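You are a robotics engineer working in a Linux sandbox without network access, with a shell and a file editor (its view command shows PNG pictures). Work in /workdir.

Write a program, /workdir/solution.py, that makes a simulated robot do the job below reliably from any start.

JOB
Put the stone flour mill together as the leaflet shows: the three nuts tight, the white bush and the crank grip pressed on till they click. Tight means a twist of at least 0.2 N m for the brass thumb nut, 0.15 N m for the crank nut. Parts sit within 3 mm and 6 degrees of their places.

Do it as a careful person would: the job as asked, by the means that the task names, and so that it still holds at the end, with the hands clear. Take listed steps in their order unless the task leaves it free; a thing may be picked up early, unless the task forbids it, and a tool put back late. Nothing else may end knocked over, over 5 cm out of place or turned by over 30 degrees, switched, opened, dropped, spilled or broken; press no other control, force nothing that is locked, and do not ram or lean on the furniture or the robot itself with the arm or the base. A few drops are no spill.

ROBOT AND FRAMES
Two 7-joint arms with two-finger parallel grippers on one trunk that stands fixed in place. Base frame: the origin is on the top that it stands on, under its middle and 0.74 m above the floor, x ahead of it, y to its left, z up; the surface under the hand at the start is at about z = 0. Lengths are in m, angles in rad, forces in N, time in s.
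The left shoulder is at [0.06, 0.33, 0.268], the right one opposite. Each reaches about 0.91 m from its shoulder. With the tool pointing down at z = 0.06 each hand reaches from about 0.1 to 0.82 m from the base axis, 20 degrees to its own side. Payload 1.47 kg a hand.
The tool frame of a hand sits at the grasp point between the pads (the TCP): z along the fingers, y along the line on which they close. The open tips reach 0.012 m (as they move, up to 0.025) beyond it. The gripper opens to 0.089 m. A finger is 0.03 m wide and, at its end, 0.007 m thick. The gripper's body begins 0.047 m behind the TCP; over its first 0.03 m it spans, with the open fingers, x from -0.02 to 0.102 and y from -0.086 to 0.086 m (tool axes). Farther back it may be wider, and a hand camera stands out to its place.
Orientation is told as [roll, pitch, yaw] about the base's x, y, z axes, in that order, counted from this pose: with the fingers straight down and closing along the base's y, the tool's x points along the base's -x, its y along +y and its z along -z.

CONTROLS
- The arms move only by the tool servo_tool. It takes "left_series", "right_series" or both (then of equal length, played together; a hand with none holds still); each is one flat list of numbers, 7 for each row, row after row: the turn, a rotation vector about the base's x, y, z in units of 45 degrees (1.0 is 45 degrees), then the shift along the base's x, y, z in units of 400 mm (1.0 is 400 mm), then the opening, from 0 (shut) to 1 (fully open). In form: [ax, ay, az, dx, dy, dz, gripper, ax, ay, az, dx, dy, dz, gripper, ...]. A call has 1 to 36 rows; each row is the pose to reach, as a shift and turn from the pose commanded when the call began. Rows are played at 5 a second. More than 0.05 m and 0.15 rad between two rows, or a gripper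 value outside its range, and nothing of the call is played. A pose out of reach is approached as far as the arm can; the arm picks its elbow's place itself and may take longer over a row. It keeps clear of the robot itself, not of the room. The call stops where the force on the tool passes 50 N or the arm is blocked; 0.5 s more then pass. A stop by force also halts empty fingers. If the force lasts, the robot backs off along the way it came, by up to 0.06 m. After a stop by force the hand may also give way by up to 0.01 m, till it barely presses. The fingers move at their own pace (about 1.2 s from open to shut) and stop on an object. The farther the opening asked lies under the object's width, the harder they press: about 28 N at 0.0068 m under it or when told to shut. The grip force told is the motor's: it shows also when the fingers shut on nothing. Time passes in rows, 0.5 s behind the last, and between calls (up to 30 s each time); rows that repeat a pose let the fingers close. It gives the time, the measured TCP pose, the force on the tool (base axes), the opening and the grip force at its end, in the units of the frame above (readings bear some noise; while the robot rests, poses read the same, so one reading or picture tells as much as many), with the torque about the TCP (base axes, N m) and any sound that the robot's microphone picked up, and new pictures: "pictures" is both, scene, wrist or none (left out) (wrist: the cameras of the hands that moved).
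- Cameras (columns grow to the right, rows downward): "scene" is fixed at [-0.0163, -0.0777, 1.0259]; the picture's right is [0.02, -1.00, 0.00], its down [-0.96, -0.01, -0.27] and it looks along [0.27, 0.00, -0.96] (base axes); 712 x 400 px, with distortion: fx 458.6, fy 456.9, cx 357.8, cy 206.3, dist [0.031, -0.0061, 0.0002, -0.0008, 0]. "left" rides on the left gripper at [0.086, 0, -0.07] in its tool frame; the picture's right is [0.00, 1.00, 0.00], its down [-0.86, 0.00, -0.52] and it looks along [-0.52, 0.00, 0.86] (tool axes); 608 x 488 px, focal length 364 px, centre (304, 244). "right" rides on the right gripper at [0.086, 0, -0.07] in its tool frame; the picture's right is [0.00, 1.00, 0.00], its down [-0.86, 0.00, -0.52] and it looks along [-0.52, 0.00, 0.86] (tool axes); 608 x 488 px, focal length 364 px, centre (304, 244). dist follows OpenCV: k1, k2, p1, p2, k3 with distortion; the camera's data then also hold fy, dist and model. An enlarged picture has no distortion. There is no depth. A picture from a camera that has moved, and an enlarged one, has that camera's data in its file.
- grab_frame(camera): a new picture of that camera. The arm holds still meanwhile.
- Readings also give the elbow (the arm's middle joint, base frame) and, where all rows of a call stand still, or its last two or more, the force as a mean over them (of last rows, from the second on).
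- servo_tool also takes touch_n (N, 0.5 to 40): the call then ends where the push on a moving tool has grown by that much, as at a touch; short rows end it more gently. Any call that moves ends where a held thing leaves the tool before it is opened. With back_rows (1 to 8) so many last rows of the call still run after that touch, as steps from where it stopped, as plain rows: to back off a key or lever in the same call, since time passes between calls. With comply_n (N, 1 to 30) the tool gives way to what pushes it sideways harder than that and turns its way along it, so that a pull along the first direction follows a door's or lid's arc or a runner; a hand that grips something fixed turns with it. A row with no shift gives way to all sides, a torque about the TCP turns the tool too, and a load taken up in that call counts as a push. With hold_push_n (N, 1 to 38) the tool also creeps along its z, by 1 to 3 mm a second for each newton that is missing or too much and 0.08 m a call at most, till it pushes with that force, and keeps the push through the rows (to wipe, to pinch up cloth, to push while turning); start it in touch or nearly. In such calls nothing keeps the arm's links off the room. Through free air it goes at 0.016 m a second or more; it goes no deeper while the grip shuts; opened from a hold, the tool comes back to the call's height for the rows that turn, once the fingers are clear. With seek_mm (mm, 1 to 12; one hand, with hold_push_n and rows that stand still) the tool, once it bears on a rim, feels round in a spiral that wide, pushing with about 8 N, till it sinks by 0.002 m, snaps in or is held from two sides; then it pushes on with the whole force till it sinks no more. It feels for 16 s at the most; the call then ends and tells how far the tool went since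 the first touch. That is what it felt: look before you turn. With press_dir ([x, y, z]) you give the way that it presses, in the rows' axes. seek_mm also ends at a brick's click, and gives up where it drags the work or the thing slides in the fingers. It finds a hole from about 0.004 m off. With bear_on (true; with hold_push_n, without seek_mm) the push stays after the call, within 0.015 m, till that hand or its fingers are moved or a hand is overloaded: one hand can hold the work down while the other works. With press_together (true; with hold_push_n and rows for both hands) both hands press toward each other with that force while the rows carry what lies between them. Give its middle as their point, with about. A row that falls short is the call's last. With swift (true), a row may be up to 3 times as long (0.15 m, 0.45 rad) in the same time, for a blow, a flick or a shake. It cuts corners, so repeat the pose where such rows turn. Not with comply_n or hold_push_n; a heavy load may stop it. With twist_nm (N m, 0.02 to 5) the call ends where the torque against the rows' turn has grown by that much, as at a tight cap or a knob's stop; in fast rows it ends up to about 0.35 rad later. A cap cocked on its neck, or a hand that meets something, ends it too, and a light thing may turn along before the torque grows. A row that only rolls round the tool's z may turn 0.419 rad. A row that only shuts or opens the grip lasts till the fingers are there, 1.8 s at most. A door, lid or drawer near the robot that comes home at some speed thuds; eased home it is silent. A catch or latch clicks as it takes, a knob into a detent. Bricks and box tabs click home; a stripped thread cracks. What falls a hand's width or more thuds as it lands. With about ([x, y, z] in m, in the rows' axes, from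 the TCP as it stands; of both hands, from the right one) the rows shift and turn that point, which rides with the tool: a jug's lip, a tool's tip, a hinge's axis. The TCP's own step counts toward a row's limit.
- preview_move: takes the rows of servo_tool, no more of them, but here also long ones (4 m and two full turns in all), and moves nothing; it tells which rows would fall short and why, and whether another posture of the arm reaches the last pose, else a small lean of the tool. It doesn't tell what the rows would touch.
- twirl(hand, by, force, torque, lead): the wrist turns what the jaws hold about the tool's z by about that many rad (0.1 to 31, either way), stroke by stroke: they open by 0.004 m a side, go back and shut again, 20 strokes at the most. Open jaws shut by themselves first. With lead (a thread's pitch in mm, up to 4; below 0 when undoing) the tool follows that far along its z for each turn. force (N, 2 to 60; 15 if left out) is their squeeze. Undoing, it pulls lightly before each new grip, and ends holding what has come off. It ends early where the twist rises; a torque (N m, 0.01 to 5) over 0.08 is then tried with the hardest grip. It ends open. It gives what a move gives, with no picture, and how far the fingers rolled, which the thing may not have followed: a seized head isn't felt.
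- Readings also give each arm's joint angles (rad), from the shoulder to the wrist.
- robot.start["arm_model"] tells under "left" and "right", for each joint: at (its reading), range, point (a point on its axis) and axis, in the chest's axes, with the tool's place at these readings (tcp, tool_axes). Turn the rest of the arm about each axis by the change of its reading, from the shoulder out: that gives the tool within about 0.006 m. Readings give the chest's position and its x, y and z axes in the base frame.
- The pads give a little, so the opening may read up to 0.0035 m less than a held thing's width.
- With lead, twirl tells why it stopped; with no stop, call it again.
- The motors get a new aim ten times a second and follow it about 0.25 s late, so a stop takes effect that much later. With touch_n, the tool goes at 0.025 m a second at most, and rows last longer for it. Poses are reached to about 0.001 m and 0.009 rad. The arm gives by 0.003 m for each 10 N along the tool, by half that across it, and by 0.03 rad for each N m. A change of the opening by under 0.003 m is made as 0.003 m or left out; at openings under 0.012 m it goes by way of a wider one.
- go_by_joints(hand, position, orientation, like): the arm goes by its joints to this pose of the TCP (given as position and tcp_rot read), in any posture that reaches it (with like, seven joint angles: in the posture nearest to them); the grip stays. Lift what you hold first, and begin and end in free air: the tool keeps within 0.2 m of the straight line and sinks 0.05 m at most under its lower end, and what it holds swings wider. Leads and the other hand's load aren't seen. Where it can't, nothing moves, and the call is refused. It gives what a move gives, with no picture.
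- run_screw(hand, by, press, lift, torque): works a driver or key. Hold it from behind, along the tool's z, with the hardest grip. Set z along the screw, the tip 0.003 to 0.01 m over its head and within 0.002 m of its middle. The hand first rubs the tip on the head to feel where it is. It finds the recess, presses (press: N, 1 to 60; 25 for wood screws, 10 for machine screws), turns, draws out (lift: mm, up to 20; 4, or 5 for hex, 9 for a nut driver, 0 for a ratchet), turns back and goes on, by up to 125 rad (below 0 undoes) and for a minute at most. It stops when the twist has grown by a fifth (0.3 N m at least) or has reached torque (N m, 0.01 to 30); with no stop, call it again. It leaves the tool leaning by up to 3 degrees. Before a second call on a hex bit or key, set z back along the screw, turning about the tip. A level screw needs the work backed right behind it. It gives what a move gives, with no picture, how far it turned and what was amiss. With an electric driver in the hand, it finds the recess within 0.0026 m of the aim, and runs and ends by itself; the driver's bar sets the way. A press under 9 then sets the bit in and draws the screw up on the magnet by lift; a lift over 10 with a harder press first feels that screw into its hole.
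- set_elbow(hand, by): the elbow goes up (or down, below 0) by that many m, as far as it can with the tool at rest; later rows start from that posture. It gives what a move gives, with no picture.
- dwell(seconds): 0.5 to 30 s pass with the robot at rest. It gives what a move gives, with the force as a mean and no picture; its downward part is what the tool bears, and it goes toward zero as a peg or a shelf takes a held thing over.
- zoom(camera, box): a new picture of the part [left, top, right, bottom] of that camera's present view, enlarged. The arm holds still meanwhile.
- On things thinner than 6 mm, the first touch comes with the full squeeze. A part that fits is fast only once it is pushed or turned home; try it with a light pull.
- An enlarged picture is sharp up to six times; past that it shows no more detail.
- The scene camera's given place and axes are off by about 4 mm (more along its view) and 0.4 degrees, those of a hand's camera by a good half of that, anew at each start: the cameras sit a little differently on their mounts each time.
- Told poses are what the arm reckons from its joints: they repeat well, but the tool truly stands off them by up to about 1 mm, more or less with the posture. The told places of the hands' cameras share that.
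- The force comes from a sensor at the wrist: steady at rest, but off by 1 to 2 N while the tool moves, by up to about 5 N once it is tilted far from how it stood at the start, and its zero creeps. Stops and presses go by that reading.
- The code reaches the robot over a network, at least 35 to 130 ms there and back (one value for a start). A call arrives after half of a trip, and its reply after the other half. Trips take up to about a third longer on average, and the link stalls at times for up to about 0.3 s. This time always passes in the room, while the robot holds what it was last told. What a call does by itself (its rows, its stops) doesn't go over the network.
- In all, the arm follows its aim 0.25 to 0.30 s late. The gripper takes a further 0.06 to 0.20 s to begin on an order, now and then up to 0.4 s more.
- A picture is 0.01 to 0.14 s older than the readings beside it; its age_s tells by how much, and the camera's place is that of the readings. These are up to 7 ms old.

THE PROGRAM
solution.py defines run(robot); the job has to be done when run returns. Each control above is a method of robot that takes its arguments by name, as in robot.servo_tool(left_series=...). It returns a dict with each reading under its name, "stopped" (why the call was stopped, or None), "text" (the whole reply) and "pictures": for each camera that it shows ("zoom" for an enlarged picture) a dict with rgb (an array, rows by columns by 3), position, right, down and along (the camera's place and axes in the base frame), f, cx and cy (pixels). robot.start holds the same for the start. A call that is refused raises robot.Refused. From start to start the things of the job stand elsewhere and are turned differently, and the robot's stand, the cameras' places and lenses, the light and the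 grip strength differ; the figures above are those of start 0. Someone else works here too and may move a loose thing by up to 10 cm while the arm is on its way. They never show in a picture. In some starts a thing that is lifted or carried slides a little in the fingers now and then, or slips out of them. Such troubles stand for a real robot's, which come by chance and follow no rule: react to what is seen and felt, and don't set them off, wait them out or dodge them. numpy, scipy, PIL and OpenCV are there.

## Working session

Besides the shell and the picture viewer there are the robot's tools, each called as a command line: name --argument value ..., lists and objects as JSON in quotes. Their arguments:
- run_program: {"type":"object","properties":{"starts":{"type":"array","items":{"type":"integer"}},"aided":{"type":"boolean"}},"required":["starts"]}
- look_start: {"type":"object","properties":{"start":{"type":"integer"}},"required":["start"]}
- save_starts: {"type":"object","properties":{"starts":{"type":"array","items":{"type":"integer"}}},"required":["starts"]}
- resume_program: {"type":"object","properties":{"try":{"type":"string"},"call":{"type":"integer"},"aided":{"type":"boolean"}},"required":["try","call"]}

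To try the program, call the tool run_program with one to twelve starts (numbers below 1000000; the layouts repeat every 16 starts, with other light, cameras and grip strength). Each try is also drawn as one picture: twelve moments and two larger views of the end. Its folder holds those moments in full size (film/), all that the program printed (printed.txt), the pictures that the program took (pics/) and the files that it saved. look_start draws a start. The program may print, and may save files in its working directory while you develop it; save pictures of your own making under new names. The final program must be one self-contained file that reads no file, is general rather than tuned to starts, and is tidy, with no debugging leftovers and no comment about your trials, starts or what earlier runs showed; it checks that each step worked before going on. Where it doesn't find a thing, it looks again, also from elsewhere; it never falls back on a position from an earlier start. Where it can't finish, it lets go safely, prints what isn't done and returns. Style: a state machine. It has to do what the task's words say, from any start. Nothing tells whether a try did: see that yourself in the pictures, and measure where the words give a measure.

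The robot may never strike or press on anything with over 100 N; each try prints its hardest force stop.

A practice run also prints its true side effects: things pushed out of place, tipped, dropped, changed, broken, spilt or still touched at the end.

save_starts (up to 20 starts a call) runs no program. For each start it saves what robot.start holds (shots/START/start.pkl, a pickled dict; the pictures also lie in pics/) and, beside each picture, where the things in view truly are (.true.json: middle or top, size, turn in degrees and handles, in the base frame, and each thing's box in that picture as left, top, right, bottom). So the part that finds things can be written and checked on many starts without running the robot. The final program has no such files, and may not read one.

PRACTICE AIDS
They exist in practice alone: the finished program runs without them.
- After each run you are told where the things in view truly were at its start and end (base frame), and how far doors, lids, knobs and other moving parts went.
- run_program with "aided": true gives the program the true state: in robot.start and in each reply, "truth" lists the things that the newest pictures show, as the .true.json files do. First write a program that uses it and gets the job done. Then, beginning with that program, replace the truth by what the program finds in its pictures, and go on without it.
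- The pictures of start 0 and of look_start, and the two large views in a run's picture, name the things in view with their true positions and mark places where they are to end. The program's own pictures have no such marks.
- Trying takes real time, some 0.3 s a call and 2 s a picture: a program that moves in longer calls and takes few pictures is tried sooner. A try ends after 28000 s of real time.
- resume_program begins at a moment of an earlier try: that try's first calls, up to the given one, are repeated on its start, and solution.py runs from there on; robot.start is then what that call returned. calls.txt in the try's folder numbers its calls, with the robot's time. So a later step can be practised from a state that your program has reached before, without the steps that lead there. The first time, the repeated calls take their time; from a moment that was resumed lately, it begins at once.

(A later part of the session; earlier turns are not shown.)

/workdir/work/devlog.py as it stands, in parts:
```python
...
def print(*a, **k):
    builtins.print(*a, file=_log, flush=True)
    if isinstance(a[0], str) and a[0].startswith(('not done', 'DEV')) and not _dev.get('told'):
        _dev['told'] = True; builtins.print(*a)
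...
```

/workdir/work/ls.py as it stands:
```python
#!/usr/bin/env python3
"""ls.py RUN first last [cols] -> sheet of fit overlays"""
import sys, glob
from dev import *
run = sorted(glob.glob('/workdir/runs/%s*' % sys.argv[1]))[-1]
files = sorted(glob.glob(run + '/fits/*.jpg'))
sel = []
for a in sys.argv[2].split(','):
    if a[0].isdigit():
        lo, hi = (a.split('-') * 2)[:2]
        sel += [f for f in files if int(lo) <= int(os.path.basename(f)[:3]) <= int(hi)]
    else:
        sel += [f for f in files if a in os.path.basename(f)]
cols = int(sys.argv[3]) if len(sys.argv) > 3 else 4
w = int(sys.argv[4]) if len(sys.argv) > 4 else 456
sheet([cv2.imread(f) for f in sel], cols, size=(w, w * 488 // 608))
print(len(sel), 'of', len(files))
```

run_program --starts '[64,65,66,67,68,69,70,71]'

```text
start 64: the program ran to its end; ended at 582 s after 353 calls; force stops 0; side effects: none; picture: runs/032_start64/film.png
truly, at the start (base frame, m): mill base middle [0.313, 0.021, 0.06], turned 7.0 degrees; flour drawer middle [0.187, -0.285, 0.017], turned -141.0 degrees; cork pad middle [0.133, 0.039, 0.004], turned 16.0 degrees; bed stone middle [0.173, 0.271, 0.008], turned -176.0 degrees; stone spring middle [0.182, 0.167, 0.008], turned 134.0 degrees; runner stone middle [0.103, 0.164, 0.01], turned -118.0 degrees; stone casing middle [0.588, 0.067, 0.026], turned -161.0 degrees; mill pillar middle [0.32, -0.136, 0.027], turned 153.0 degrees; mill pillar middle [0.317, -0.077, 0.027], turned 51.0 degrees; mill bridge middle [0.481, 0.043, 0.004], turned 79.0 degrees; grain hopper middle [0.375, -0.322, 0.028], turned -171.0 degrees; hopper lid middle [0.319, -0.222, 0.007], turned 124.0 degrees; drive shaft middle [0.377, 0.125, 0.062], turned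 -120.0 degrees; mill crank middle [0.413, -0.182, 0.013], turned -87.0 degrees; crank washer middle [0.453, 0.235, 0.003], turned -80.0 degrees; brass thumb nut middle [0.206, -0.181, 0.009], turned -85.0 degrees
truly, at the end (base frame, m): mill base middle [0.313, 0.021, 0.06], turned 7.0 degrees; flour drawer middle [0.314, 0.001, 0.026], turned 6.0 degrees; cork pad middle [0.313, 0.021, 0.055], turned -17.0 degrees; bed stone middle [0.313, 0.021, 0.067], turned -169.0 degrees; runner stone middle [0.313, 0.021, 0.085], turned -115.0 degrees; stone casing middle [0.588, 0.067, 0.026], turned -161.0 degrees; mill pillar middle [0.191, -0.115, 0.009], turned -64.0 degrees; mill pillar middle [0.366, 0.027, 0.074], turned 57.0 degrees; mill bridge middle [0.481, 0.043, 0.004], turned 79.0 degrees; grain hopper middle [0.375, -0.322, 0.028], turned -171.0 degrees; hopper lid middle [0.319, -0.222, 0.007], turned 124.0 degrees; drive shaft middle [0.377, 0.125, 0.062], turned -120.0 degrees; mill crank middle [0.413, -0.182, 0.013], turned -87.0 degrees; crank washer middle [0.453, 0.235, 0.003], turned -80.0 degrees; brass thumb nut middle [0.075, -0.087, 0.009], turned 62.0 degrees; brass thumb nut middle [0.206, -0.181, 0.009], turned -85.0 degrees
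DEV STOP

start 65: the program ran to its end; ended at 669 s after 421 calls; force stops 0; side effects: none; picture: runs/032_start65/film.png
truly, at the start (base frame, m): mill base middle [0.359, 0.025, 0.06], turned -86.0 degrees; flour drawer middle [0.121, -0.011, 0.017], turned 88.0 degrees; cork pad middle [0.183, 0.135, 0.004], turned 169.0 degrees; bed stone middle [0.049, 0.16, 0.008], turned -69.0 degrees; stone spring middle [0.426, 0.338, 0.008], turned -161.0 degrees; runner stone middle [0.579, 0.121, 0.01], turned 179.0 degrees; stone casing middle [0.308, 0.233, 0.026], turned -158.0 degrees; mill pillar middle [0.279, -0.079, 0.027], turned 80.0 degrees; mill pillar middle [0.494, -0.041, 0.027], turned -86.0 degrees; mill bridge middle [0.264, 0.35, 0.004], turned -2.0 degrees; grain hopper middle [0.479, 0.156, 0.028], turned 150.0 degrees; hopper lid middle [0.425, -0.242, 0.007], turned -95.0 degrees; drive shaft middle [0.453, 0.065, 0.062], turned -77.0 degrees; mill crank middle [0.303, -0.166, 0.013], turned 43.0 degrees; crank washer middle [0.442, 0.423, 0.003], turned -1.0 degrees; brass thumb nut middle [0.262, 0.044, 0.009], turned 31.0 degrees
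truly, at the end (base frame, m): mill base middle [0.359, 0.025, 0.06], turned -86.0 degrees; flour drawer middle [0.339, 0.023, 0.026], turned -86.0 degrees; runner stone middle [0.359, 0.024, 0.085], turned 154.0 degrees; stone casing middle [0.359, 0.025, 0.073], turned -170.0 degrees; mill pillar middle [0.363, -0.029, 0.074], turned 115.0 degrees; mill pillar middle [0.355, 0.078, 0.074], turned -6.0 degrees; mill bridge middle [0.28, 0.303, 0.004], turned -27.0 degrees; grain hopper middle [0.479, 0.156, 0.028], turned 150.0 degrees; hopper lid middle [0.425, -0.242, 0.007], turned -95.0 degrees; drive shaft middle [0.453, 0.065, 0.062], turned -77.0 degrees; mill crank middle [0.303, -0.166, 0.013], turned 43.0 degrees; crank washer middle [0.442, 0.423, 0.003], turned -1.0 degrees; brass thumb nut middle [0.28, 0.152, 0.009], turned 61.0 degrees; brass thumb nut middle [0.059, -0.137, 0.009], turned 71.0 degrees; shaft bush middle [0.232, -0.12, 0.008], turned -60.0 degrees; crank nut middle [0.442, 0.273, 0.009], turned -5.0 degrees
DEV STOP

start 66: the program ran to its end; ended at 323 s after 192 calls; force stops 0; side effects: none; picture: runs/032_start66/film.png
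truly, at the start (base frame, m): mill base middle [0.324, 0.064, 0.06], turned -20.0 degrees; flour drawer middle [0.327, -0.062, 0.017], turned -87.0 degrees; cork pad middle [0.333, 0.209, 0.004], turned -18.0 degrees; bed stone middle [0.446, 0.229, 0.008], turned -96.0 degrees; stone spring middle [0.155, 0.134, 0.008], turned -23.0 degrees; runner stone middle [0.45, -0.051, 0.01], turned -81.0 degrees; stone casing middle [0.198, 0.26, 0.026], turned 26.0 degrees; mill pillar middle [0.134, -0.251, 0.027], turned -5.0 degrees; mill pillar middle [0.144, -0.204, 0.027], turned -9.0 degrees; mill bridge middle [0.48, 0.355, 0.004], turned -73.0 degrees; grain hopper middle [0.12, 0.001, 0.028], turned 83.0 degrees; hopper lid middle [0.374, -0.192, 0.007], turned -28.0 degrees; drive shaft middle [0.471, 0.11, 0.062], turned -66.0 degrees; mill crank middle [0.411, -0.287, 0.013], turned 156.0 degrees; crank washer middle [0.203, 0.432, 0.003], turned 87.0 degrees; brass thumb nut middle [0.508, -0.298, 0.009], turned 2.0 degrees
truly, at the end (base frame, m): mill base middle [0.324, 0.064, 0.06], turned -20.0 degrees; flour drawer middle [0.317, 0.044, 0.026], turned -20.0 degrees; cork pad middle [0.324, 0.064, 0.055], turned -22.0 degrees; bed stone middle [0.324, 0.063, 0.067], turned -131.0 degrees; runner stone middle [0.324, 0.064, 0.085], turned -81.0 degrees; stone casing middle [0.198, 0.26, 0.026], turned 26.0 degrees; mill pillar middle [0.134, -0.251, 0.027], turned -5.0 degrees; mill pillar middle [0.374, 0.045, 0.074], turned 1.0 degrees; mill bridge middle [0.48, 0.355, 0.004], turned -73.0 degrees; grain hopper middle [0.12, 0.001, 0.028], turned 83.0 degrees; hopper lid middle [0.374, -0.192, 0.007], turned -28.0 degrees; drive shaft middle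 [0.471, 0.11, 0.062], turned -66.0 degrees; mill crank middle [0.411, -0.287, 0.013], turned 156.0 degrees; crank washer middle [0.203, 0.432, 0.003], turned 87.0 degrees; brass thumb nut middle [0.508, -0.298, 0.009], turned 2.0 degrees; brass thumb nut middle [0.161, -0.141, 0.009], turned 153.0 degrees

start 67: the program ran to its end; ended at 297 s after 175 calls; force stops 0; side effects: none; picture: runs/032_start67/film.png
truly, at the start (base frame, m): mill base middle [0.353, -0.084, 0.06], turned 114.0 degrees; flour drawer middle [0.298, -0.255, 0.017], turned 88.0 degrees; cork pad middle [0.156, 0.273, 0.004], turned 73.0 degrees; bed stone middle [0.163, 0.0, 0.008], turned 26.0 degrees; stone spring middle [0.426, 0.22, 0.008], turned 138.0 degrees; runner stone middle [0.493, 0.283, 0.01], turned -140.0 degrees; stone casing middle [0.416, 0.081, 0.026], turned -83.0 degrees; mill pillar middle [0.429, -0.282, 0.027], turned 139.0 degrees; mill pillar middle [0.387, -0.283, 0.027], turned 53.0 degrees; mill bridge middle [0.546, 0.113, 0.004], turned 44.0 degrees; grain hopper middle [0.115, -0.082, 0.028], turned -1.0 degrees; hopper lid middle [0.188, -0.405, 0.007], turned 26.0 degrees; drive shaft middle [0.477, -0.044, 0.062], turned -64.0 degrees; mill crank middle [0.429, -0.221, 0.013], turned 151.0 degrees; crank washer middle [0.204, 0.141, 0.003], turned -126.0 degrees; brass thumb nut middle [0.214, -0.157, 0.009], turned 72.0 degrees
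truly, at the end (base frame, m): mill base middle [0.3, 0.002, 0.06], turned 115.0 degrees; flour drawer middle [0.298, -0.255, 0.017], turned 88.0 degrees; cork pad middle [0.156, 0.273, 0.004], turned 73.0 degrees; bed stone middle [0.163, 0.0, 0.008], turned 26.0 degrees; stone spring middle [0.426, 0.22, 0.008], turned 138.0 degrees; runner stone middle [0.493, 0.283, 0.01], turned -140.0 degrees; stone casing middle [0.416, 0.081, 0.026], turned -83.0 degrees; mill pillar middle [0.429, -0.282, 0.027], turned 139.0 degrees; mill pillar middle [0.387, -0.283, 0.027], turned 53.0 degrees; mill bridge middle [0.546, 0.113, 0.004], turned 44.0 degrees; grain hopper middle [0.115, -0.082, 0.028], turned -1.0 degrees; hopper lid middle [0.188, -0.405, 0.007], turned 26.0 degrees; drive shaft middle [0.477, -0.044, 0.062], turned -64.0 degrees; mill crank middle [0.429, -0.221, 0.013], turned 151.0 degrees; crank washer middle [0.204, 0.141, 0.003], turned -126.0 degrees; brass thumb nut middle [0.214, -0.157, 0.009], turned 72.0 degrees
DEV STOP

start 68: the program ran to its end; ended at 1364 s after 759 calls; force stops 0; side effects: none; picture: runs/032_start68/film.png
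truly, at the start (base frame, m): mill base middle [0.351, 0.034, 0.06], turned -91.0 degrees; flour drawer middle [0.21, -0.175, 0.017], turned -88.0 degrees; cork pad middle [0.244, -0.087, 0.004], turned 160.0 degrees; bed stone middle [0.204, 0.232, 0.008], turned 166.0 degrees; stone spring middle [0.367, 0.357, 0.008], turned 139.0 degrees; runner stone middle [0.301, 0.318, 0.01], turned -53.0 degrees; stone casing middle [0.303, 0.214, 0.026], turned -118.0 degrees; mill pillar middle [0.209, -0.34, 0.027], turned 119.0 degrees; mill pillar middle [0.3, -0.258, 0.027], turned -79.0 degrees; mill bridge middle [0.413, 0.24, 0.004], turned -67.0 degrees; grain hopper middle [0.133, -0.025, 0.028], turned 25.0 degrees; hopper lid middle [0.385, -0.365, 0.007], turned -179.0 degrees; drive shaft middle [0.489, 0.081, 0.062], turned -56.0 degrees; mill crank middle [0.4, -0.173, 0.013], turned 34.0 degrees; crank washer middle [0.272, 0.06, 0.003], turned 35.0 degrees; brass thumb nut middle [0.166, -0.254, 0.009], turned 156.0 degrees
truly, at the end (base frame, m): mill base middle [0.351, 0.034, 0.06], turned -91.0 degrees; flour drawer middle [0.331, 0.035, 0.026], turned -91.0 degrees; stone casing middle [0.351, 0.034, 0.073], turned -134.0 degrees; mill pillar middle [0.352, 0.088, 0.073], turned 148.0 degrees; mill pillar middle [0.349, -0.02, 0.073], turned -63.0 degrees; mill bridge middle [0.351, 0.034, 0.104], turned -91.0 degrees; grain hopper middle [0.351, 0.034, 0.13], turned 54.0 degrees; hopper lid middle [0.351, 0.033, 0.159], turned -119.0 degrees; drive shaft middle [0.351, 0.033, 0.141], turned 82.0 degrees; mill crank middle [0.35, -0.003, 0.188], turned -91.0 degrees; crank washer middle [0.351, 0.033, 0.186], turned 83.0 degrees; brass thumb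 nut middle [0.352, 0.088, 0.116], turned 125.0 degrees; brass thumb nut middle [0.35, -0.02, 0.116], turned -180.0 degrees; shaft bush middle [0.351, 0.033, 0.166], turned 57.0 degrees; crank nut middle [0.351, 0.032, 0.197], turned 73.0 degrees; crank grip middle [0.349, -0.04, 0.202], turned -104.0 degrees

start 69: the program ran to its end; ended at 1444 s after 819 calls; force stops 0; side effects: fm grip is still touched; picture: runs/032_start69/film.png
truly, at the start (base frame, m): mill base middle [0.221, 0.074, 0.06], turned -171.0 degrees; flour drawer middle [0.287, -0.107, 0.017], turned 2.0 degrees; cork pad middle [0.424, -0.14, 0.004], turned 174.0 degrees; bed stone middle [0.354, 0.379, 0.008], turned 152.0 degrees; stone spring middle [0.071, 0.22, 0.008], turned 124.0 degrees; runner stone middle [0.195, 0.328, 0.01], turned -25.0 degrees; stone casing middle [0.52, 0.075, 0.026], turned -96.0 degrees; mill pillar middle [0.359, -0.095, 0.027], turned 112.0 degrees; mill bridge middle [0.425, 0.103, 0.004], turned 100.0 degrees; grain hopper middle [0.3, -0.335, 0.028], turned 52.0 degrees; hopper lid middle [0.124, -0.219, 0.007], turned -172.0 degrees; drive shaft middle [0.416, -0.008, 0.062], turned -87.0 degrees; mill crank middle [0.341, -0.217, 0.013], turned -9.0 degrees; crank washer middle [0.325, 0.278, 0.003], turned 33.0 degrees; brass thumb nut middle [0.192, -0.224, 0.009], turned 18.0 degrees; brass thumb nut middle [0.316, -0.412, 0.009], turned -12.0 degrees
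truly, at the end (base frame, m): mill base middle [0.221, 0.074, 0.06], turned -171.0 degrees; flour drawer middle [0.217, 0.094, 0.026], turned -171.0 degrees; stone casing middle [0.22, 0.075, 0.073], turned -71.0 degrees; mill pillar middle [0.274, 0.083, 0.073], turned 122.0 degrees; mill bridge middle [0.221, 0.074, 0.104], turned 10.0 degrees; grain hopper middle [0.221, 0.074, 0.13], turned 121.0 degrees; hopper lid middle [0.221, 0.074, 0.159], turned -147.0 degrees; mill crank middle [0.234, 0.108, 0.188], turned 69.0 degrees; crank washer middle [0.221, 0.075, 0.186], turned -2.0 degrees; brass thumb nut middle [0.167, 0.065, 0.116], turned 31.0 degrees; brass thumb nut middle [0.274, 0.083, 0.116], turned 48.0 degrees; shaft bush middle [0.221, 0.074, 0.166], turned 163.0 degrees; crank nut middle [0.221, 0.075, 0.197], turned -49.0 degrees; crank grip middle [0.246, 0.143, 0.234], turned 54.0 degrees; warmer pane middle [0.295, -0.72, 0.054], turned -90.0 degrees; warmer pane middle [0.25, -0.72, 0.054], turned -90.0 degrees
DEV STOP

start 70: the program ran to its end; ended at 1117 s after 620 calls; force stops 0; side effects: fm washer is still touched; picture: runs/032_start70/film.png
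truly, at the start (base frame, m): mill base middle [0.58, -0.131, 0.06], turned 9.0 degrees; flour drawer middle [0.273, -0.432, 0.017], turned -20.0 degrees; cork pad middle [0.386, 0.087, 0.004], turned 108.0 degrees; bed stone middle [0.297, 0.131, 0.008], turned 11.0 degrees; stone spring middle [0.538, 0.025, 0.008], turned -172.0 degrees; stone casing middle [0.299, -0.161, 0.026], turned -31.0 degrees; mill pillar middle [0.234, -0.653, 0.027], turned 158.0 degrees; mill pillar middle [0.236, -0.567, 0.027], turned 80.0 degrees; mill bridge middle [0.203, -0.225, 0.004], turned 82.0 degrees; grain hopper middle [0.419, -0.565, 0.028], turned -5.0 degrees; hopper lid middle [0.073, -0.534, 0.007], turned 65.0 degrees; drive shaft middle [0.473, -0.232, 0.062], turned -78.0 degrees; mill crank middle [0.477, -0.429, 0.013], turned -98.0 degrees; crank washer middle [0.511, 0.129, 0.003], turned 140.0 degrees; brass thumb nut middle [0.156, -0.43, 0.009], turned 168.0 degrees; brass thumb nut middle [0.378, -0.452, 0.009], turned 17.0 degrees
truly, at the end (base frame, m): mill base middle [0.569, -0.109, 0.06], turned 9.0 degrees; flour drawer middle [0.573, -0.129, 0.026], turned 10.0 degrees; stone casing middle [0.57, -0.109, 0.073], turned -36.0 degrees; mill pillar middle [0.516, -0.117, 0.073], turned -164.0 degrees; mill pillar middle [0.622, -0.1, 0.073], turned 146.0 degrees; mill bridge middle [0.57, -0.108, 0.104], turned 9.0 degrees; grain hopper middle [0.569, -0.109, 0.13], turned 49.0 degrees; hopper lid middle [0.569, -0.109, 0.159], turned 175.0 degrees; drive shaft middle [0.569, -0.109, 0.141], turned -47.0 degrees; mill crank middle [0.558, -0.144, 0.183], turned -107.0 degrees; crank washer middle [0.568, -0.111, 0.217], turned 37.0 degrees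; brass thumb nut middle [0.516, -0.117, 0.116], turned -164.0 degrees; brass thumb nut middle [0.623, -0.1, 0.116], turned 30.0 degrees; shaft bush middle [0.569, -0.109, 0.166], turned -50.0 degrees; crank nut middle [0.443, -0.118, 0.009], turned -116.0 degrees; crank grip middle [0.271, -0.022, 0.012], turned 161.0 degrees
DEV STOP

start 71: the program ran to its end; ended at 1219 s after 657 calls; force stops 2, the hardest at 50 N; side effects: none; picture: runs/032_start71/film.png
truly, at the start (base frame, m): mill base middle [0.351, -0.073, 0.06], turned -97.0 degrees; flour drawer middle [0.08, -0.141, 0.017], turned -177.0 degrees; bed stone middle [0.202, 0.277, 0.008], turned 52.0 degrees; stone spring middle [0.338, 0.211, 0.008], turned 166.0 degrees; runner stone middle [0.345, 0.139, 0.01], turned -106.0 degrees; stone casing middle [0.227, -0.048, 0.026], turned -55.0 degrees; mill pillar middle [0.476, -0.137, 0.027], turned -95.0 degrees; mill pillar middle [0.388, -0.272, 0.027], turned -179.0 degrees; mill bridge middle [0.421, 0.273, 0.004], turned -88.0 degrees; grain hopper middle [0.445, -0.398, 0.028], turned 116.0 degrees; hopper lid middle [0.293, -0.433, 0.007], turned -123.0 degrees; drive shaft middle [0.449, -0.066, 0.062], turned -82.0 degrees; mill crank middle [0.497, 0.026, 0.013], turned 102.0 degrees; crank washer middle [0.558, 0.068, 0.003], turned -152.0 degrees; brass thumb nut middle [0.348, -0.271, 0.009], turned 173.0 degrees; brass thumb nut middle [0.201, -0.312, 0.009], turned 119.0 degrees
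truly, at the end (base frame, m): mill base middle [0.351, -0.073, 0.06], turned -97.0 degrees; flour drawer middle [0.33, -0.069, 0.026], turned -97.0 degrees; runner stone middle [0.351, -0.073, 0.085], turned -93.0 degrees; stone casing middle [0.351, -0.073, 0.073], turned -33.0 degrees; mill pillar middle [0.344, -0.126, 0.073], turned -178.0 degrees; mill pillar middle [0.357, -0.019, 0.073], turned -126.0 degrees; mill bridge middle [0.351, -0.073, 0.104], turned -97.0 degrees; hopper lid middle [0.421, -0.141, 0.007], turned -41.0 degrees; drive shaft middle [0.485, -0.125, 0.007], turned 152.0 degrees; mill crank middle [0.482, -0.205, 0.011], turned -30.0 degrees; crank washer middle [0.433, -0.18, 0.003], turned 51.0 degrees; brass thumb nut middle [0.344, -0.126, 0.116], turned 155.0 degrees; brass thumb nut middle [0.358, -0.019, 0.116], turned 84.0 degrees; shaft bush middle [0.421, -0.141, 0.014], turned 159.0 degrees; crank nut middle [0.356, -0.075, 0.106], turned 123.0 degrees; corner post middle [0.287, -0.66, 0.073], turned -90.0 degrees
not done: the crank nut is not fitted
```

```bash
cd /workdir/work; cat > sm.py <<'E'
#!/usr/bin/env python3
"""sm.py RUN -> the setbacks of each start of a run"""
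import sys, glob, re
for d in sorted(glob.glob('/workdir/runs/%s*' % sys.argv[1])):
    print('==', d.split('/')[-1]); state = ''; fit = ''; last = None; n = 0; ok = []
    for l in open(d + '/log.txt'):
        l = l.rstrip()
        m = re.match(r'([A-Z_]+)  \[call (\d+) t (\d+) real (\d+)', l)
        if m: state = m; continue
        if l.startswith('    fit'): fit = l.split()[1]; continue
        if l.startswith(('    !!', 'REFUSED')):
            if 'short' in l or 'REFUSED' in l or "'heard'" in l and ('snap' in l or 'click' in l): continue
            l = l.strip()[:150]
        elif l.startswith((' ', '[call')) or l.endswith((': in place', ': tight', ': shut', 'clicked home')): continue
        elif l.startswith('not done'):
            if n: continue
            n = 1
        if l != last: print('  c%s t%s f%s %s' % (state[2], state[3], fit, l[:170]))
        last = l
    print('  end', state[1], 't', state[3], 'real', state[4])
E
python3 sm.py 032
```

```text
== 032_start64
  c80 t138 f018 drawer: the drawer is not where it was
  c124 t218 f022 drawer: could not bring it over the mill and measure both: the left hand did not get there
  c220 t379 f063 !! call 221 go_by_joints {'stopped (right hand)': 'the held thing left the tool; the commanded pose is now the measured one'}
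  c220 t379 f063 runner stone: could not put it on a free spot of the table: the right hand did not get there
  c222 t381 f063 runner stone: the runner stone is not where it was
  c304 t510 f083 !! call 306 go_by_joints {'heard': 'thud', 'stopped (right hand)': 'the held thing left the tool; the commanded pose is now the measured one'}
  c304 t510 f083 pillar: could not bring it over the mill and measure both: the right hand did not get there
  c307 t514 f083 pillar: the pillar is not where it was
  c349 t580 f087 !! call 350 go_by_joints {'stopped (left hand)': 'the held thing left the tool; the commanded pose is now the measured one'}
  c349 t580 f087 pillar: could not put it on a free spot of the table: the left hand did not get there
  c351 t582 f087 pillar: the pillar is not where it was
  c351 t582 f087 DEV STOP
  end SURVEY t 582 real 693
== 032_start65
  c38 t75 f001 cork pad: the cork pad is not where it was
  c103 t168 f011 !! call 105 servo_tool {'stopped in row 3 (right hand)': 'it sank and bears again, or is held from two sides; the commanded pose is now the measured o
  c190 t306 f044 spring: it stuck 20 mm over its seat
  c195 t314 f046 !! call 197 servo_tool {'stopped in row 3 (left hand)': 'it sank and bears again, or is held from two sides; the commanded pose is now the measured on
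  c206 t336 f050 !! call 207 go_by_joints {'stopped (left hand)': 'the held thing left the tool; the commanded pose is now the measured one'}
  c206 t336 f050 bed stone: could not put it on a free spot of the table: the left hand did not get there
  c208 t338 f050 bed stone: the bed stone is not where it was
  c350 t559 f096 !! call 354 servo_tool {'stopped in row 3 (left hand)': 'the held thing left the tool; the commanded pose is now the measured one'}
  c350 t559 f096 casing: could not pick it up: it did not come along
  c356 t569 f096 casing: the casing is not where it was
  c418 t667 f105 !! call 420 servo_tool {'stopped in row 1 (left hand)': 'the held thing left the tool; the commanded pose is now the measured one'}
  c418 t667 f105 bridge: could not put it on a free spot of the table: the left hand did not get there
  c421 t669 f105 bridge: the bridge is not where it was
  c421 t669 f105 DEV STOP
  end SURVEY t 669 real 798
== 032_start66
  c46 t84 f005 cork pad: it stuck 28 mm over its seat
  c80 t142 f018 spring: could not look at a part from close by: the right hand did not get there
  c164 t279 f052 pillar: could not look at a part from close by: the left hand did not get there
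  c189 t322 f052 pillar: could not take the hands away and report: the left hand did not get there
  end LEAVE t 322 real 432
== 032_start67
  c0 t0 f mill: not found: washer
  c92 t166 f012 cork pad: could not look at a part from close by: the right hand did not get there
  c99 t187 f012 !! call 100 servo_tool {'the left upper arm leant on something, up to 5 N': ''}
  c99 t187 f012 cork pad: could not look at a part from close by: the right hand did not get there
  c104 t200 f012 cork pad: found no way to bring it
  c172 t297 f012 DEV STOP
  end SURVEY t 297 real 353
== 032_start68
  c109 t184 f027 spring: it stuck 12 mm over its seat
  c114 t192 f030 !! call 116 servo_tool {'stopped in row 3 (left hand)': 'it sank and bears again, or is held from two sides; the commanded pose is now the measured on
  c186 t308 f058 pillar: it stuck 60 mm over its seat
  c259 t429 f087 !! call 263 servo_tool {'stopped in row 3 (right hand)': 'the held thing left the tool; the commanded pose is now the measured one'}
  c259 t429 f087 brass nut: could not pick it up: it did not come along
  c265 t437 f087 brass nut: the brass nut is not where it was
  c319 t522 f096 !! call 350 servo_tool {'stopped in row 27 (right hand)': 'the torque grew by the amount asked; the commanded pose is now the measured one'}
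  c319 t522 f096 !! call 352 twirl {'fingers rolled': 2.007, 'strokes': 3}
  c319 t522 f096 !! call 353 twirl {'fingers rolled': 1.763, 'strokes': 4}
  c358 t666 f098 brass nut: could not look at a part from close by: the left hand did not get there
  c390 t721 f112 !! call 421 servo_tool {'stopped in row 26 (left hand)': 'the torque grew by the amount asked; the commanded pose is now the measured one'}
  c390 t721 f112 !! call 423 twirl {'fingers rolled': 0.646, 'strokes': 2}
  c509 t945 f151 bush: it stuck 15 mm over its seat
  c560 t1021 f169 washer: could not pick it up: the jaws closed to 0 mm
  c566 t1030 f170 !! call 568 servo_tool {'stopped in row 1 (right hand)': 'the held thing left the tool; the commanded pose is now the measured one'}
  c566 t1030 f170 washer: could not pick it up: the jaws closed to 0 mm
  c614 t1095 f193 !! call 658 servo_tool {'stopped in row 28 (right hand)': 'the torque grew by the amount asked; the commanded pose is now the measured one'}
  c614 t1095 f193 !! call 660 twirl {'fingers rolled': 2.007, 'strokes': 2}
  c614 t1095 f193 !! call 661 twirl {'fingers rolled': 0.017, 'strokes': 2}
  c726 t1338 f214 mill: could not set the crank as the leaflet shows it: the mill is not where it was
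  end LEAVE t 1360 real 2669
== 032_start69
  c47 t90 f005 cork pad: it stuck 29 mm over its seat
  c68 t128 f014 drawer: could not start the drawer into its opening: the right hand did not get there
  c92 t168 f026 drawer: could not shut the drawer: it stands 4 mm off its place
  c111 t201 f029 spring: could not look at a part from close by: the right hand did not get there
  c149 t268 f039 !! call 151 servo_tool {'stopped in row 3 (right hand)': 'it sank and bears again, or is held from two sides; the commanded pose is now the measured o
  c160 t290 f041 bed stone: could not pick it up: the jaws closed to 0 mm
  c167 t301 f042 bed stone: the bed stone is not where it was
  c221 t386 f048 runner stone: could not look at a part from close by: the right hand did not get there
  c291 t496 f076 pillar: it stuck 59 mm over its seat
  c359 t607 f102 brass nut: could not look at a part from close by: the left hand did not get there
  c381 t643 f111 !! call 412 servo_tool {'stopped in row 13 (left hand)': 'the torque grew by the amount asked; the commanded pose is now the measured one'}
  c381 t643 f111 !! call 414 twirl {'fingers rolled': 0.838, 'strokes': 2}
  c436 t769 f122 !! call 467 servo_tool {'stopped in row 27 (right hand)': 'the torque grew by the amount asked; the commanded pose is now the measured one'}
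  c436 t769 f122 !! call 469 twirl {'fingers rolled': 0.017, 'strokes': 2}
  c506 t923 f142 lid: could not look at a part from close by: the left hand did not get there
  c629 t1111 f191 !! call 673 servo_tool {'stopped in row 4 (right hand)': 'the torque grew by the amount asked; the commanded pose is now the measured one'}
  c629 t1111 f191 !! call 675 twirl {'fingers rolled': 0.646, 'strokes': 2}
  c723 t1320 f211 crank grip: it stuck 12 mm over its seat
  c729 t1326 f214 crank grip: it stuck 13 mm over its seat
  c734 t1331 f216 crank grip: the base is not where it was
  c814 t1444 f221 DEV STOP
  end SURVEY t 1444 real 2526
== 032_start70
  c95 t180 f025 spring: it stuck 20 mm over its seat
  c100 t189 f027 !! call 102 servo_tool {'stopped in row 3 (right hand)': 'it sank and bears again, or is held from two sides; the commanded pose is now the measured o
  c148 t271 f050 pillar: it stuck 70 mm over its seat
  c211 t375 f075 bridge: it stuck 6 mm over its seat
  c216 t383 f077 !! call 218 servo_tool {'stopped in row 3 (right hand)': 'it sank and bears again, or is held from two sides; the commanded pose is now the measured o
  c238 t418 f087 !! call 271 servo_tool {'stopped in row 26 (right hand)': 'the torque grew by the amount asked; the commanded pose is now the measured one'}
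  c238 t418 f087 !! call 273 twirl {'fingers rolled': 0.82, 'strokes': 2}
  c305 t562 f103 !! call 336 servo_tool {'stopped in row 26 (right hand)': 'the torque grew by the amount asked; the commanded pose is now the measured one'}
  c305 t562 f103 !! call 338 twirl {'fingers rolled': 0.541, 'strokes': 2}
  c445 t826 f146 crank: found no way to bring it
  c528 t955 f166 washer: it stuck 10 mm over its seat
  c534 t962 f170 washer: it stuck 4 mm over its seat
  c541 t990 f173 washer: the base is not where it was
  c620 t1117 f177 DEV STOP
  end SURVEY t 1117 real 1794
== 032_start71
  c80 t149 f016 drawer: could not look at a part from close by: the left hand did not get there
  c88 t166 f020 drawer: could not put it on a free spot of the table: the left hand did not get there
  c153 t272 f044 bed stone: could not look at a part from close by: the right hand did not get there
  c185 t324 f060 runner stone: it stuck 3 mm over its seat
  c223 t388 f074 pillar: it stuck 60 mm over its seat
  c281 t491 f098 !! call 312 servo_tool {'stopped in row 26 (left hand)': 'the torque grew by the amount asked; the commanded pose is now the measured one'}
  c281 t491 f098 !! call 314 twirl {'fingers rolled': 0.175, 'strokes': 2}
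  c345 t633 f114 !! call 376 servo_tool {'stopped in row 25 (left hand)': 'the torque grew by the amount asked; the commanded pose is now the measured one'}
  c345 t633 f114 !! call 378 twirl {'fingers rolled': 0.82, 'strokes': 2}
  c522 t951 f175 crank nut: it stuck 3 mm over its seat
  c528 t958 f178 crank nut: it stuck 2 mm over its seat
  c539 t1005 f183 crank nut: it does not sit in its place
  c552 t1018 f189 crank nut: it stuck 9 mm over its seat
  c560 t1043 f193 crank nut: it stuck 13 mm over its seat
  c568 t1067 f197 crank nut: it stuck 12 mm over its seat
  c573 t1091 f197 !! call 575 go_by_joints {'heard': 'thud'}
  c573 t1091 f197 !! call 576 servo_tool {'stops so far': '1, the hardest at 50 N', 'stopped in row 6 (left hand)': 'the force on the tool passed its limit at 50 N (the
  c573 t1091 f197 crank nut: could not put it on a free spot of the table: the left hand did not get there
  c576 t1098 f197 !! call 577 dwell {'stops so far': '1, the hardest at 50 N'}
  c577 t1099 f197 !! call 578 go_by_joints {'stops so far': '2, the hardest at 50 N', 'stopped (left hand)': 'the force on the tool passed its limit at 50 N (the readin
  c577 t1099 f197 crank nut: could not put it on a free spot of the table: the left hand did not get there
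  c578 t1100 f197 !! call 579 dwell {'stops so far': '2, the hardest at 50 N'}
  c579 t1102 f197 !! call 580 go_by_joints {'stops so far': '2, the hardest at 50 N', 'stopped (left hand)': 'the held thing left the tool; the commanded pose is now th
  c579 t1102 f197 crank nut: could not put it on a free spot of the table: the left hand did not get there
  c580 t1103 f197 !! call 581 dwell {'stops so far': '2, the hardest at 50 N'}
  c581 t1104 f197 !! call 582 go_by_joints {'stops so far': '2, the hardest at 50 N'}
  c581 t1104 f197 !! call 583 servo_tool {'stops so far': '2, the hardest at 50 N'}
  c581 t1104 f199 !! call 585 servo_tool {'stops so far': '2, the hardest at 50 N'}
  c581 t1104 f199 !! call 586 servo_tool {'stops so far': '2, the hardest at 50 N'}
  c587 t1110 f200 crank nut: the crank nut is not where it was
  c587 t1110 f200 !! call 588 servo_tool {'stops so far': '2, the hardest at 50 N'}
  c587 t1110 f200 !! call 589 go_by_joints {'stops so far': '2, the hardest at 50 N'}
  c587 t1110 f200 !! call 590 servo_tool {'stops so far': '2, the hardest at 50 N'}
  c587 t1110 f200 !! call 592 go_by_joints {'stops so far': '2, the hardest at 50 N'}
  c587 t1110 f200 !! call 594 go_by_joints {'stops so far': '2, the hardest at 50 N'}
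  c587 t1110 f200 !! call 596 go_by_joints {'stops so far': '2, the hardest at 50 N'}
  c587 t1110 f200 !! call 598 go_by_joints {'stops so far': '2, the hardest at 50 N'}
  c587 t1110 f200 !! call 600 go_by_joints {'stops so far': '2, the hardest at 50 N'}
  c587 t1110 f200 !! call 602 go_by_joints {'stops so far': '2, the hardest at 50 N'}
  c587 t1110 f200 !! call 604 go_by_joints {'stops so far': '2, the hardest at 50 N'}
  c587 t1110 f200 !! call 606 go_by_joints {'stops so far': '2, the hardest at 50 N'}
  c587 t1110 f200 !! call 607 go_by_joints {'stops so far': '2, the hardest at 50 N'}
  c587 t1110 f200 !! call 608 servo_tool {'stops so far': '2, the hardest at 50 N'}
  c587 t1110 f200 !! call 610 go_by_joints {'stops so far': '2, the hardest at 50 N'}
  c587 t1110 f200 !! call 612 go_by_joints {'stops so far': '2, the hardest at 50 N'}
  c587 t1110 f200 !! call 614 go_by_joints {'stops so far': '2, the hardest at 50 N'}
  c587 t1110 f200 !! call 616 go_by_joints {'stops so far': '2, the hardest at 50 N'}
  c587 t1110 f200 !! call 618 go_by_joints {'stops so far': '2, the hardest at 50 N'}
  c587 t1110 f200 !! call 620 go_by_joints {'stops so far': '2, the hardest at 50 N'}
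  c587 t1110 f200 !! call 622 go_by_joints {'stops so far': '2, the hardest at 50 N'}
  c623 t1169 f200 !! call 624 servo_tool {'stops so far': '2, the hardest at 50 N'}
  c623 t1169 f200 !! call 625 go_by_joints {'stops so far': '2, the hardest at 50 N'}
  c623 t1169 f200 !! call 626 servo_tool {'stops so far': '2, the hardest at 50 N'}
  c627 t1178 f201 !! call 628 servo_tool {'stops so far': '2, the hardest at 50 N'}
  c627 t1178 f201 !! call 629 servo_tool {'stops so far': '2, the hardest at 50 N'}
  c627 t1178 f203 !! call 631 servo_tool {'stops so far': '2, the hardest at 50 N'}
  c631 t1184 f203 !! call 632 servo_tool {'stops so far': '2, the hardest at 50 N'}
  c631 t1184 f203 !! call 633 go_by_joints {'stops so far': '2, the hardest at 50 N'}
  c631 t1184 f203 !! call 634 servo_tool {'stops so far': '2, the hardest at 50 N'}
  c631 t1184 f204 !! call 636 servo_tool {'stops so far': '2, the hardest at 50 N'}
  c631 t1184 f204 !! call 637 servo_tool {'stops so far': '2, the hardest at 50 N'}
  c638 t1194 f205 !! call 639 go_by_joints {'stops so far': '2, the hardest at 50 N'}
  c640 t1196 f206 !! call 641 servo_tool {'stops so far': '2, the hardest at 50 N'}
  c640 t1196 f206 !! call 642 servo_tool {'stops so far': '2, the hardest at 50 N'}
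  c640 t1196 f208 !! call 644 servo_tool {'stops so far': '2, the hardest at 50 N'}
  c644 t1202 f208 !! call 645 servo_tool {'stops so far': '2, the hardest at 50 N'}
  c644 t1202 f208 !! call 646 go_by_joints {'stops so far': '2, the hardest at 50 N'}
  c644 t1202 f208 !! call 647 servo_tool {'stops so far': '2, the hardest at 50 N'}
  c650 t1207 f211 !! call 651 servo_tool {'stops so far': '2, the hardest at 50 N'}
  c651 t1211 f211 !! call 652 servo_tool {'stops so far': '2, the hardest at 50 N'}
  c651 t1211 f212 crank nut: it does not sit in its place
  c653 t1213 f212 crank nut: the crank nut is not where it was
  c653 t1213 f212 !! call 654 dwell {'stops so far': '2, the hardest at 50 N'}
  c654 t1215 f212 !! call 655 go_by_joints {'stops so far': '2, the hardest at 50 N'}
  c654 t1215 f212 !! call 656 go_by_joints {'stops so far': '2, the hardest at 50 N'}
  c654 t1215 f212 not done: the crank nut is not fitted
  end LEAVE t 1215 real 2189
```

```bash
cd /workdir/work; sed -i "s/if l.startswith(('    !!', 'REFUSED')):/if l.startswith(('    !!', 'REFUSED')):\n            l = re.sub(r\"'stops so far': '[^']*',? ?\", '', l)\n            if l.endswith('{}') or 'torque grew' in l or 'twirl' in l: continue/" sm.py; awk '/\[call 44[0-9] /,/\[call 581 /' ../runs/032_start71/log.txt | grep -v '^\[call' | cut -c1-150 | grep -vE '^(LOCATE|CHECK|CHOOSE)'
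```

```text
GRASP  [call 441 t 837 real 1182]
    fit 144 bush         d [-0.4   0.11  0.  ] turn [ 0.  0. -0.] share 0.81 n 469
    fit 145 bush         d [ 0.32  0.   -0.37] turn [-0.  -1.2  0. ] share 0.82 n 478
    width 26.2 F [-0.2  0.4 -0.4] grip 28.1 off [ 0.03 -0.07 -0.12]
ALIGN  [call 445 t 844 real 1189]
    fit 146 bush         d [ 0.23 -0.   -0.18] turn [0. 1. 0.] share 0.88 n 469
    fit 147 base         d [0.   0.58 0.  ] turn [0.  0.  0.1] share 0.94 n 270
    fit 148 lid          d [-0.43 -0.78  0.  ] turn [0. 0. 0.] share 0.69 n 457
    fit 149 shaft        d [0.02 0.22 0.  ] turn [-0.  -0.   1.2] share 0.77 n 176
INSERT  [call 452 t 848 real 1198]
    at [ -0.4    0.54 159.2 ] seat [  0.    0.  158.3] F [-1.9 -0.3  7.6]
    fit 150 bush         d [ 0.29 -0.15  0.  ] turn [0. 0. 0.] share 0.71 n 398
bush: in place
PRESS  [call 455 t 859 real 1217]
    fit 151 base         d [ 0.13 -0.36  0.  ] turn [-0. -0. -0.] share 0.94 n 339
    fit 152 bush         d [-0.1   0.61  0.  ] turn [-0.  0.  0.] share 0.74 n 386
    fit 153 bush         d [-0.03  0.48  0.  ] turn [-0.  0.  0.] share 0.70 n 397
    twice [-0.06  0.55  0.11] z 159.6
    lean [351.4 -72.1 200.8] F [-0.6  0.8  3.8]
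    lean [351.  -72.3 201. ] F [1.2 1.2 4.9]
    lean [351.  -72.3 200.9] F [0.8 0.3 8.3]
    lean [351.1 -72.1 200.8] F [-0.1 -0.6 11.8]
    lean [351.1 -72.1 200.7] F [-0.4 -0.3 15.1]
    lean [350.9 -72.3 200.7] F [-0.3  0.7 16.1]
    lean [350.8 -72.5 200.5] F [-0.3  1.5 18.6]
    !! call 471 servo_tool {'heard': 'snap'}
    lean [350.8 -72.6 199.3] F [ 1.1  0.4 20.2]
bush: clicked home
  errand crank right from [497.53  24.93  12.65] to SEAT ease 1.15 w 13.8 lean 0.00 q7 -1.1 -0.7
    fit 154 crank        d [ 0.05  0.12 -0.  ] turn [-0.   0.   0.2] share 0.73 n 288
    fit 155 crank        d [-1.93  8.37 -0.  ] turn [ 0.  0. -0.] share 0.49 n 287
GRASP  [call 477 t 886 real 1268]
    fit 156 crank        d [0.12 0.42 0.  ] turn [ 0.  -0.   0.1] share 0.72 n 243
    fit 157 crank        d [ 0.15  0.01 -0.32] turn [-0.   0.3  0. ] share 0.76 n 243
    width 14.1 F [-0.1  0.4 -0.5] grip 28.0 off [-0.09  0.    0.2 ]
ALIGN  [call 481 t 892 real 1273]
    fit 158 crank        d [-0.38  0.02  0.94] turn [ 0.  -0.3 -0.1] share 0.60 n 243
    fit 159 crank        d [-2.56 -0.11  7.64] turn [-0.  -5.3  0.2] share 0.68 n 244
    fit 160 base         d [ 0.25  0.06 -0.  ] turn [-0.  -0.  -0.1] share 0.86 n 276
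    fit 161 shaft        d [-0.14 -0.01 -0.  ] turn [ 0.  -0.  -0.2] share 0.72 n 150
INSERT  [call 487 t 897 real 1280]
    at [ -0.42   0.51 176.8 ] seat [  0.    0.  176.3] F [-0.5  0.1  0.8]
    fit 162 crank        d [0.38 1.69 0.  ] turn [-0.  0.  0.] share 0.54 n 261
crank: in place
  errand washer right from [558.65  67.76   2.4 ] to SEAT ease 1.03 w 21.2 lean 0.00 q7 -0.6 -0.7
    fit 163 washer       d [-0.08  0.69  0.  ] turn [ 0. -0.  0.] share 0.60 n 527
GRASP  [call 493 t 909 real 1300]
    fit 164 washer       d [-0.43 -1.35  0.  ] turn [-0. -0. -0.] share 0.70 n 525
    fit 165 washer       d [ 1.92 -0.06 -1.81] turn [-0.1 -1.  -0. ] share 0.95 n 525
    width 22.0 F [0.  0.6 0.1] grip 27.9 off [-1.26  0.04  0.23]
ALIGN  [call 497 t 915 real 1305]
    fit 166 washer       d [ 0.19 -0.03  0.02] turn [-0.1 -1.2  0. ] share 0.91 n 525
    fit 167 base         d [-0.29 -0.47 -0.  ] turn [-0.  0. -0.] share 0.89 n 235
    fit 168 shaft        d [0.43 1.33 0.  ] turn [-0.   0.  -0.2] share 0.84 n 96
INSERT  [call 503 t 920 real 1314]
    at [ -1.64   1.36 183.6 ] seat [  0.    0.  184.2] F [-0.8 -0.3  5.3]
    fit 169 washer       d [-0.41  0.76  0.  ] turn [-0.  0.  0.] share 0.55 n 478
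washer: in place
  errand crank nut left from [335.88 350.97   8.6 ] to SEAT ease 1.03 w 27.2 lean 0.00 q7 -1.6 -1.3
    fit 170 crank nut    d [0.36 0.5  0.  ] turn [ 0.  0. -0.] share 0.70 n 378
GRASP  [call 512 t 939 real 1349]
    fit 171 crank nut    d [ 0.21  0.02 -0.  ] turn [ 0. -0.  0.] share 0.75 n 379
    fit 172 crank nut    d [-0.13 -0.06  0.07] turn [ 0.  -1.4 -0. ] share 0.76 n 379
    width 28.1 F [-0.2  0.6  0. ] grip 27.5 off [0.05 0.26 0.3 ]
ALIGN  [call 516 t 945 real 1355]
    fit 173 crank nut    d [ 0.31 -0.04 -0.24] turn [-0.   0.2  0. ] share 0.80 n 379
    fit 174 base         d [-0.22 -0.56  0.  ] turn [ 0.   0.  -0.1] share 0.81 n 350
    fit 175 shaft        d [-3.1  -2.58  0.  ] turn [ 0. -0.  3.] share 0.53 n 34
INSERT  [call 522 t 951 real 1366]
    !! short left [ 1.53 -1.45  7.2 ] [ 0.35 -0.07  0.22] angle 0.01 [ 0.82  0.09  0.14  1.93 -0.02  1.11 -1.27]
crank nut: it stuck 3 mm over its seat
    at [  1.16  -2.51 206.2 ] seat [  0.    0.  188.6] F [ 0.   0.6 -0.3]
ALIGN  [call 524 t 957 real 1382]
    fit 176 crank nut    d [ 0.46 -0.06 -0.39] turn [-0.   0.3  0. ] share 0.84 n 379
    fit 177 base         d [-1.02 -0.29  0.  ] turn [-0. -0.  0.] share 0.81 n 337
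    fit 178 shaft        d [ 1.28  1.16 -0.  ] turn [-0. -0.  3.] share 0.33 n 27
INSERT  [call 528 t 958 real 1387]
    !! short left [ 1.46 -1.42  7.3 ] [ 0.35 -0.07  0.22] angle 0.01 [ 0.81  0.09  0.14  1.94 -0.01  1.1  -1.28]
    !! short left [ 3.46 -1.52  7.2 ] [ 0.35 -0.07  0.22] angle 0.02 [ 0.79  0.1   0.17  1.93 -0.02  1.11 -1.29]
    !! short left [ 0.5 -1.7  5.8] [ 0.35 -0.08  0.22] angle 0.02 [ 0.79  0.1   0.17  1.93 -0.01  1.1  -1.28]
crank nut: it stuck 2 mm over its seat
    at [  0.7    1.86 202.5 ] seat [  0.    0.  188.6] F [ 0.2  0.6 -0.3]
ALIGN  [call 532 t 982 real 1517]
    fit 179 crank nut    d [ 0.34 -0.05 -0.85] turn [-0.  -2.7  0. ] share 0.72 n 378
    fit 180 base         d [ 1.1  -0.08  0.  ] turn [0.  0.  0.1] share 0.78 n 339
    fit 181 shaft        d [-2.37 -0.53 -0.  ] turn [ 0. -0.  3.] share 0.33 n 36
INSERT  [call 536 t 982 real 1521]
    !! short left [ 0.72 -1.52  7.09] [ 0.35 -0.07  0.22] angle 0.01 [ 0.77  0.08  0.17  1.96  0.03  1.08 -1.31]
    !! short left [ 5.32 -5.72  3.19] [ 0.35 -0.07  0.22] angle 0.00 [ 0.76  0.11  0.18  1.93  0.03  1.1  -1.31]
    at [  7.22   3.05 193.47] seat [  0.    0.  188.6] F [-0.7  2.3 13.2]
    fit 182 crank nut    d [3.97 1.61 0.  ] turn [ 0. -0.  0.] share 0.68 n 379
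    fit 183 base         d [-0.13 -0.02  0.  ] turn [ 0.  -0.  -0.1] share 0.79 n 313
crank nut: it does not sit in its place
  errand crank nut left from [351.17 -73.02 203.  ] to SEAT ease 1.16 w 27.2 lean 0.00 q7 0.8 0.7
    fit 184 crank nut    d [-0.57 -0.42  0.  ] turn [0. 0. 0.] share 0.69 n 379
GRASP  [call 544 t 1012 real 1640]
    fit 185 crank nut    d [-0.1   0.48  0.  ] turn [-0.  0.  0.] share 0.72 n 379
    fit 186 crank nut    d [-0.07  0.07 -0.14] turn [-0.  -1.6 -0. ] share 0.84 n 378
    width 27.7 F [-0.1  0.8 -1.6] grip 28.3 off [ 0.15 -0.32  0.1 ]
ALIGN  [call 548 t 1018 real 1653]
    fit 187 crank nut    d [ 0.04  0.01 -0.03] turn [ 0.1 -0.  -0. ] share 0.83 n 378
    fit 188 base         d [0.03 0.1  0.  ] turn [0.  0.  0.1] share 0.92 n 266
    fit 189 shaft        d [0.43 4.07 0.  ] turn [ 0.  -0.   4.6] share 0.27 n 41
INSERT  [call 552 t 1018 real 1662]
crank nut: it stuck 9 mm over its seat
    at [  1.12   2.73 212.93] seat [  0.    0.  188.6] F [ 0.3  0.8 -2.3]
ALIGN  [call 556 t 1042 real 1785]
    fit 190 crank nut    d [ 0.42 -0.12 -0.59] turn [ 0.  -0.5  0. ] share 0.38 n 378
    fit 191 crank nut    d [ 2.51  0.27 -4.28] turn [ 0.3 -0.4 -0. ] share 0.92 n 378
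    fit 192 base         d [1.29 0.27 0.  ] turn [ 0.  0. -0.] share 0.95 n 252
    fit 193 shaft        d [-1.87  3.97 -0.  ] turn [-0.   0.   6.1] share 0.34 n 35
INSERT  [call 560 t 1043 real 1794]
crank nut: it stuck 13 mm over its seat
    at [  3.1   -3.2  212.31] seat [  0.    0.  188.6] F [ 0.5  0.4 -1.3]
ALIGN  [call 564 t 1066 real 1912]
    fit 194 crank nut    d [ 0.12 -0.04 -0.67] turn [ 0.2 -1.7  0. ] share 0.72 n 377
    fit 195 crank nut    d [-0.88 -0.03 -0.5 ] turn [ 0.2  1.3 -0. ] share 0.89 n 379
    fit 196 base         d [-0.85 -0.51 -0.  ] turn [-0.  0.  0.] share 0.89 n 231
    fit 197 shaft        d [-0.19  4.22  0.  ] turn [-0. -0. -1.] share 0.15 n 26
INSERT  [call 568 t 1067 real 1920]
crank nut: it stuck 12 mm over its seat
    at [  1.43  -2.27 210.3 ] seat [  0.    0.  188.6] F [ 0.7  0.4 -1.7]
RECOVER  [call 572 t 1090 real 2028]
SET_DOWN  [call 573 t 1091 real 2034]
    !! call 575 go_by_joints {'heard': 'thud'}
    !! call 576 servo_tool {'stops so far': '1, the hardest at 50 N', 'stopped in row 6 (left hand)': 'the force on the tool passed its limit at 50 N 
crank nut: could not put it on a free spot of the table: the left hand did not get there
RECOVER  [call 576 t 1098 real 2057]
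    !! call 577 dwell {'stops so far': '1, the hardest at 50 N'}
SET_DOWN  [call 577 t 1099 real 2059]
    !! call 578 go_by_joints {'stops so far': '2, the hardest at 50 N', 'stopped (left hand)': 'the force on the tool passed its limit at 50 N (the re
crank nut: could not put it on a free spot of the table: the left hand did not get there
RECOVER  [call 578 t 1100 real 2062]
    !! call 579 dwell {'stops so far': '2, the hardest at 50 N'}
SET_DOWN  [call 579 t 1102 real 2064]
    !! call 580 go_by_joints {'stops so far': '2, the hardest at 50 N', 'stopped (left hand)': 'the held thing left the tool; the commanded pose is no
crank nut: could not put it on a free spot of the table: the left hand did not get there
RECOVER  [call 580 t 1103 real 2067]
    !! call 581 dwell {'stops so far': '2, the hardest at 50 N'}
SET_DOWN  [call 581 t 1104 real 2069]
```

```bash
cd /workdir/work; python3 ls.py 032_start71 160-197 8 240
```

```text
38 of 212
```

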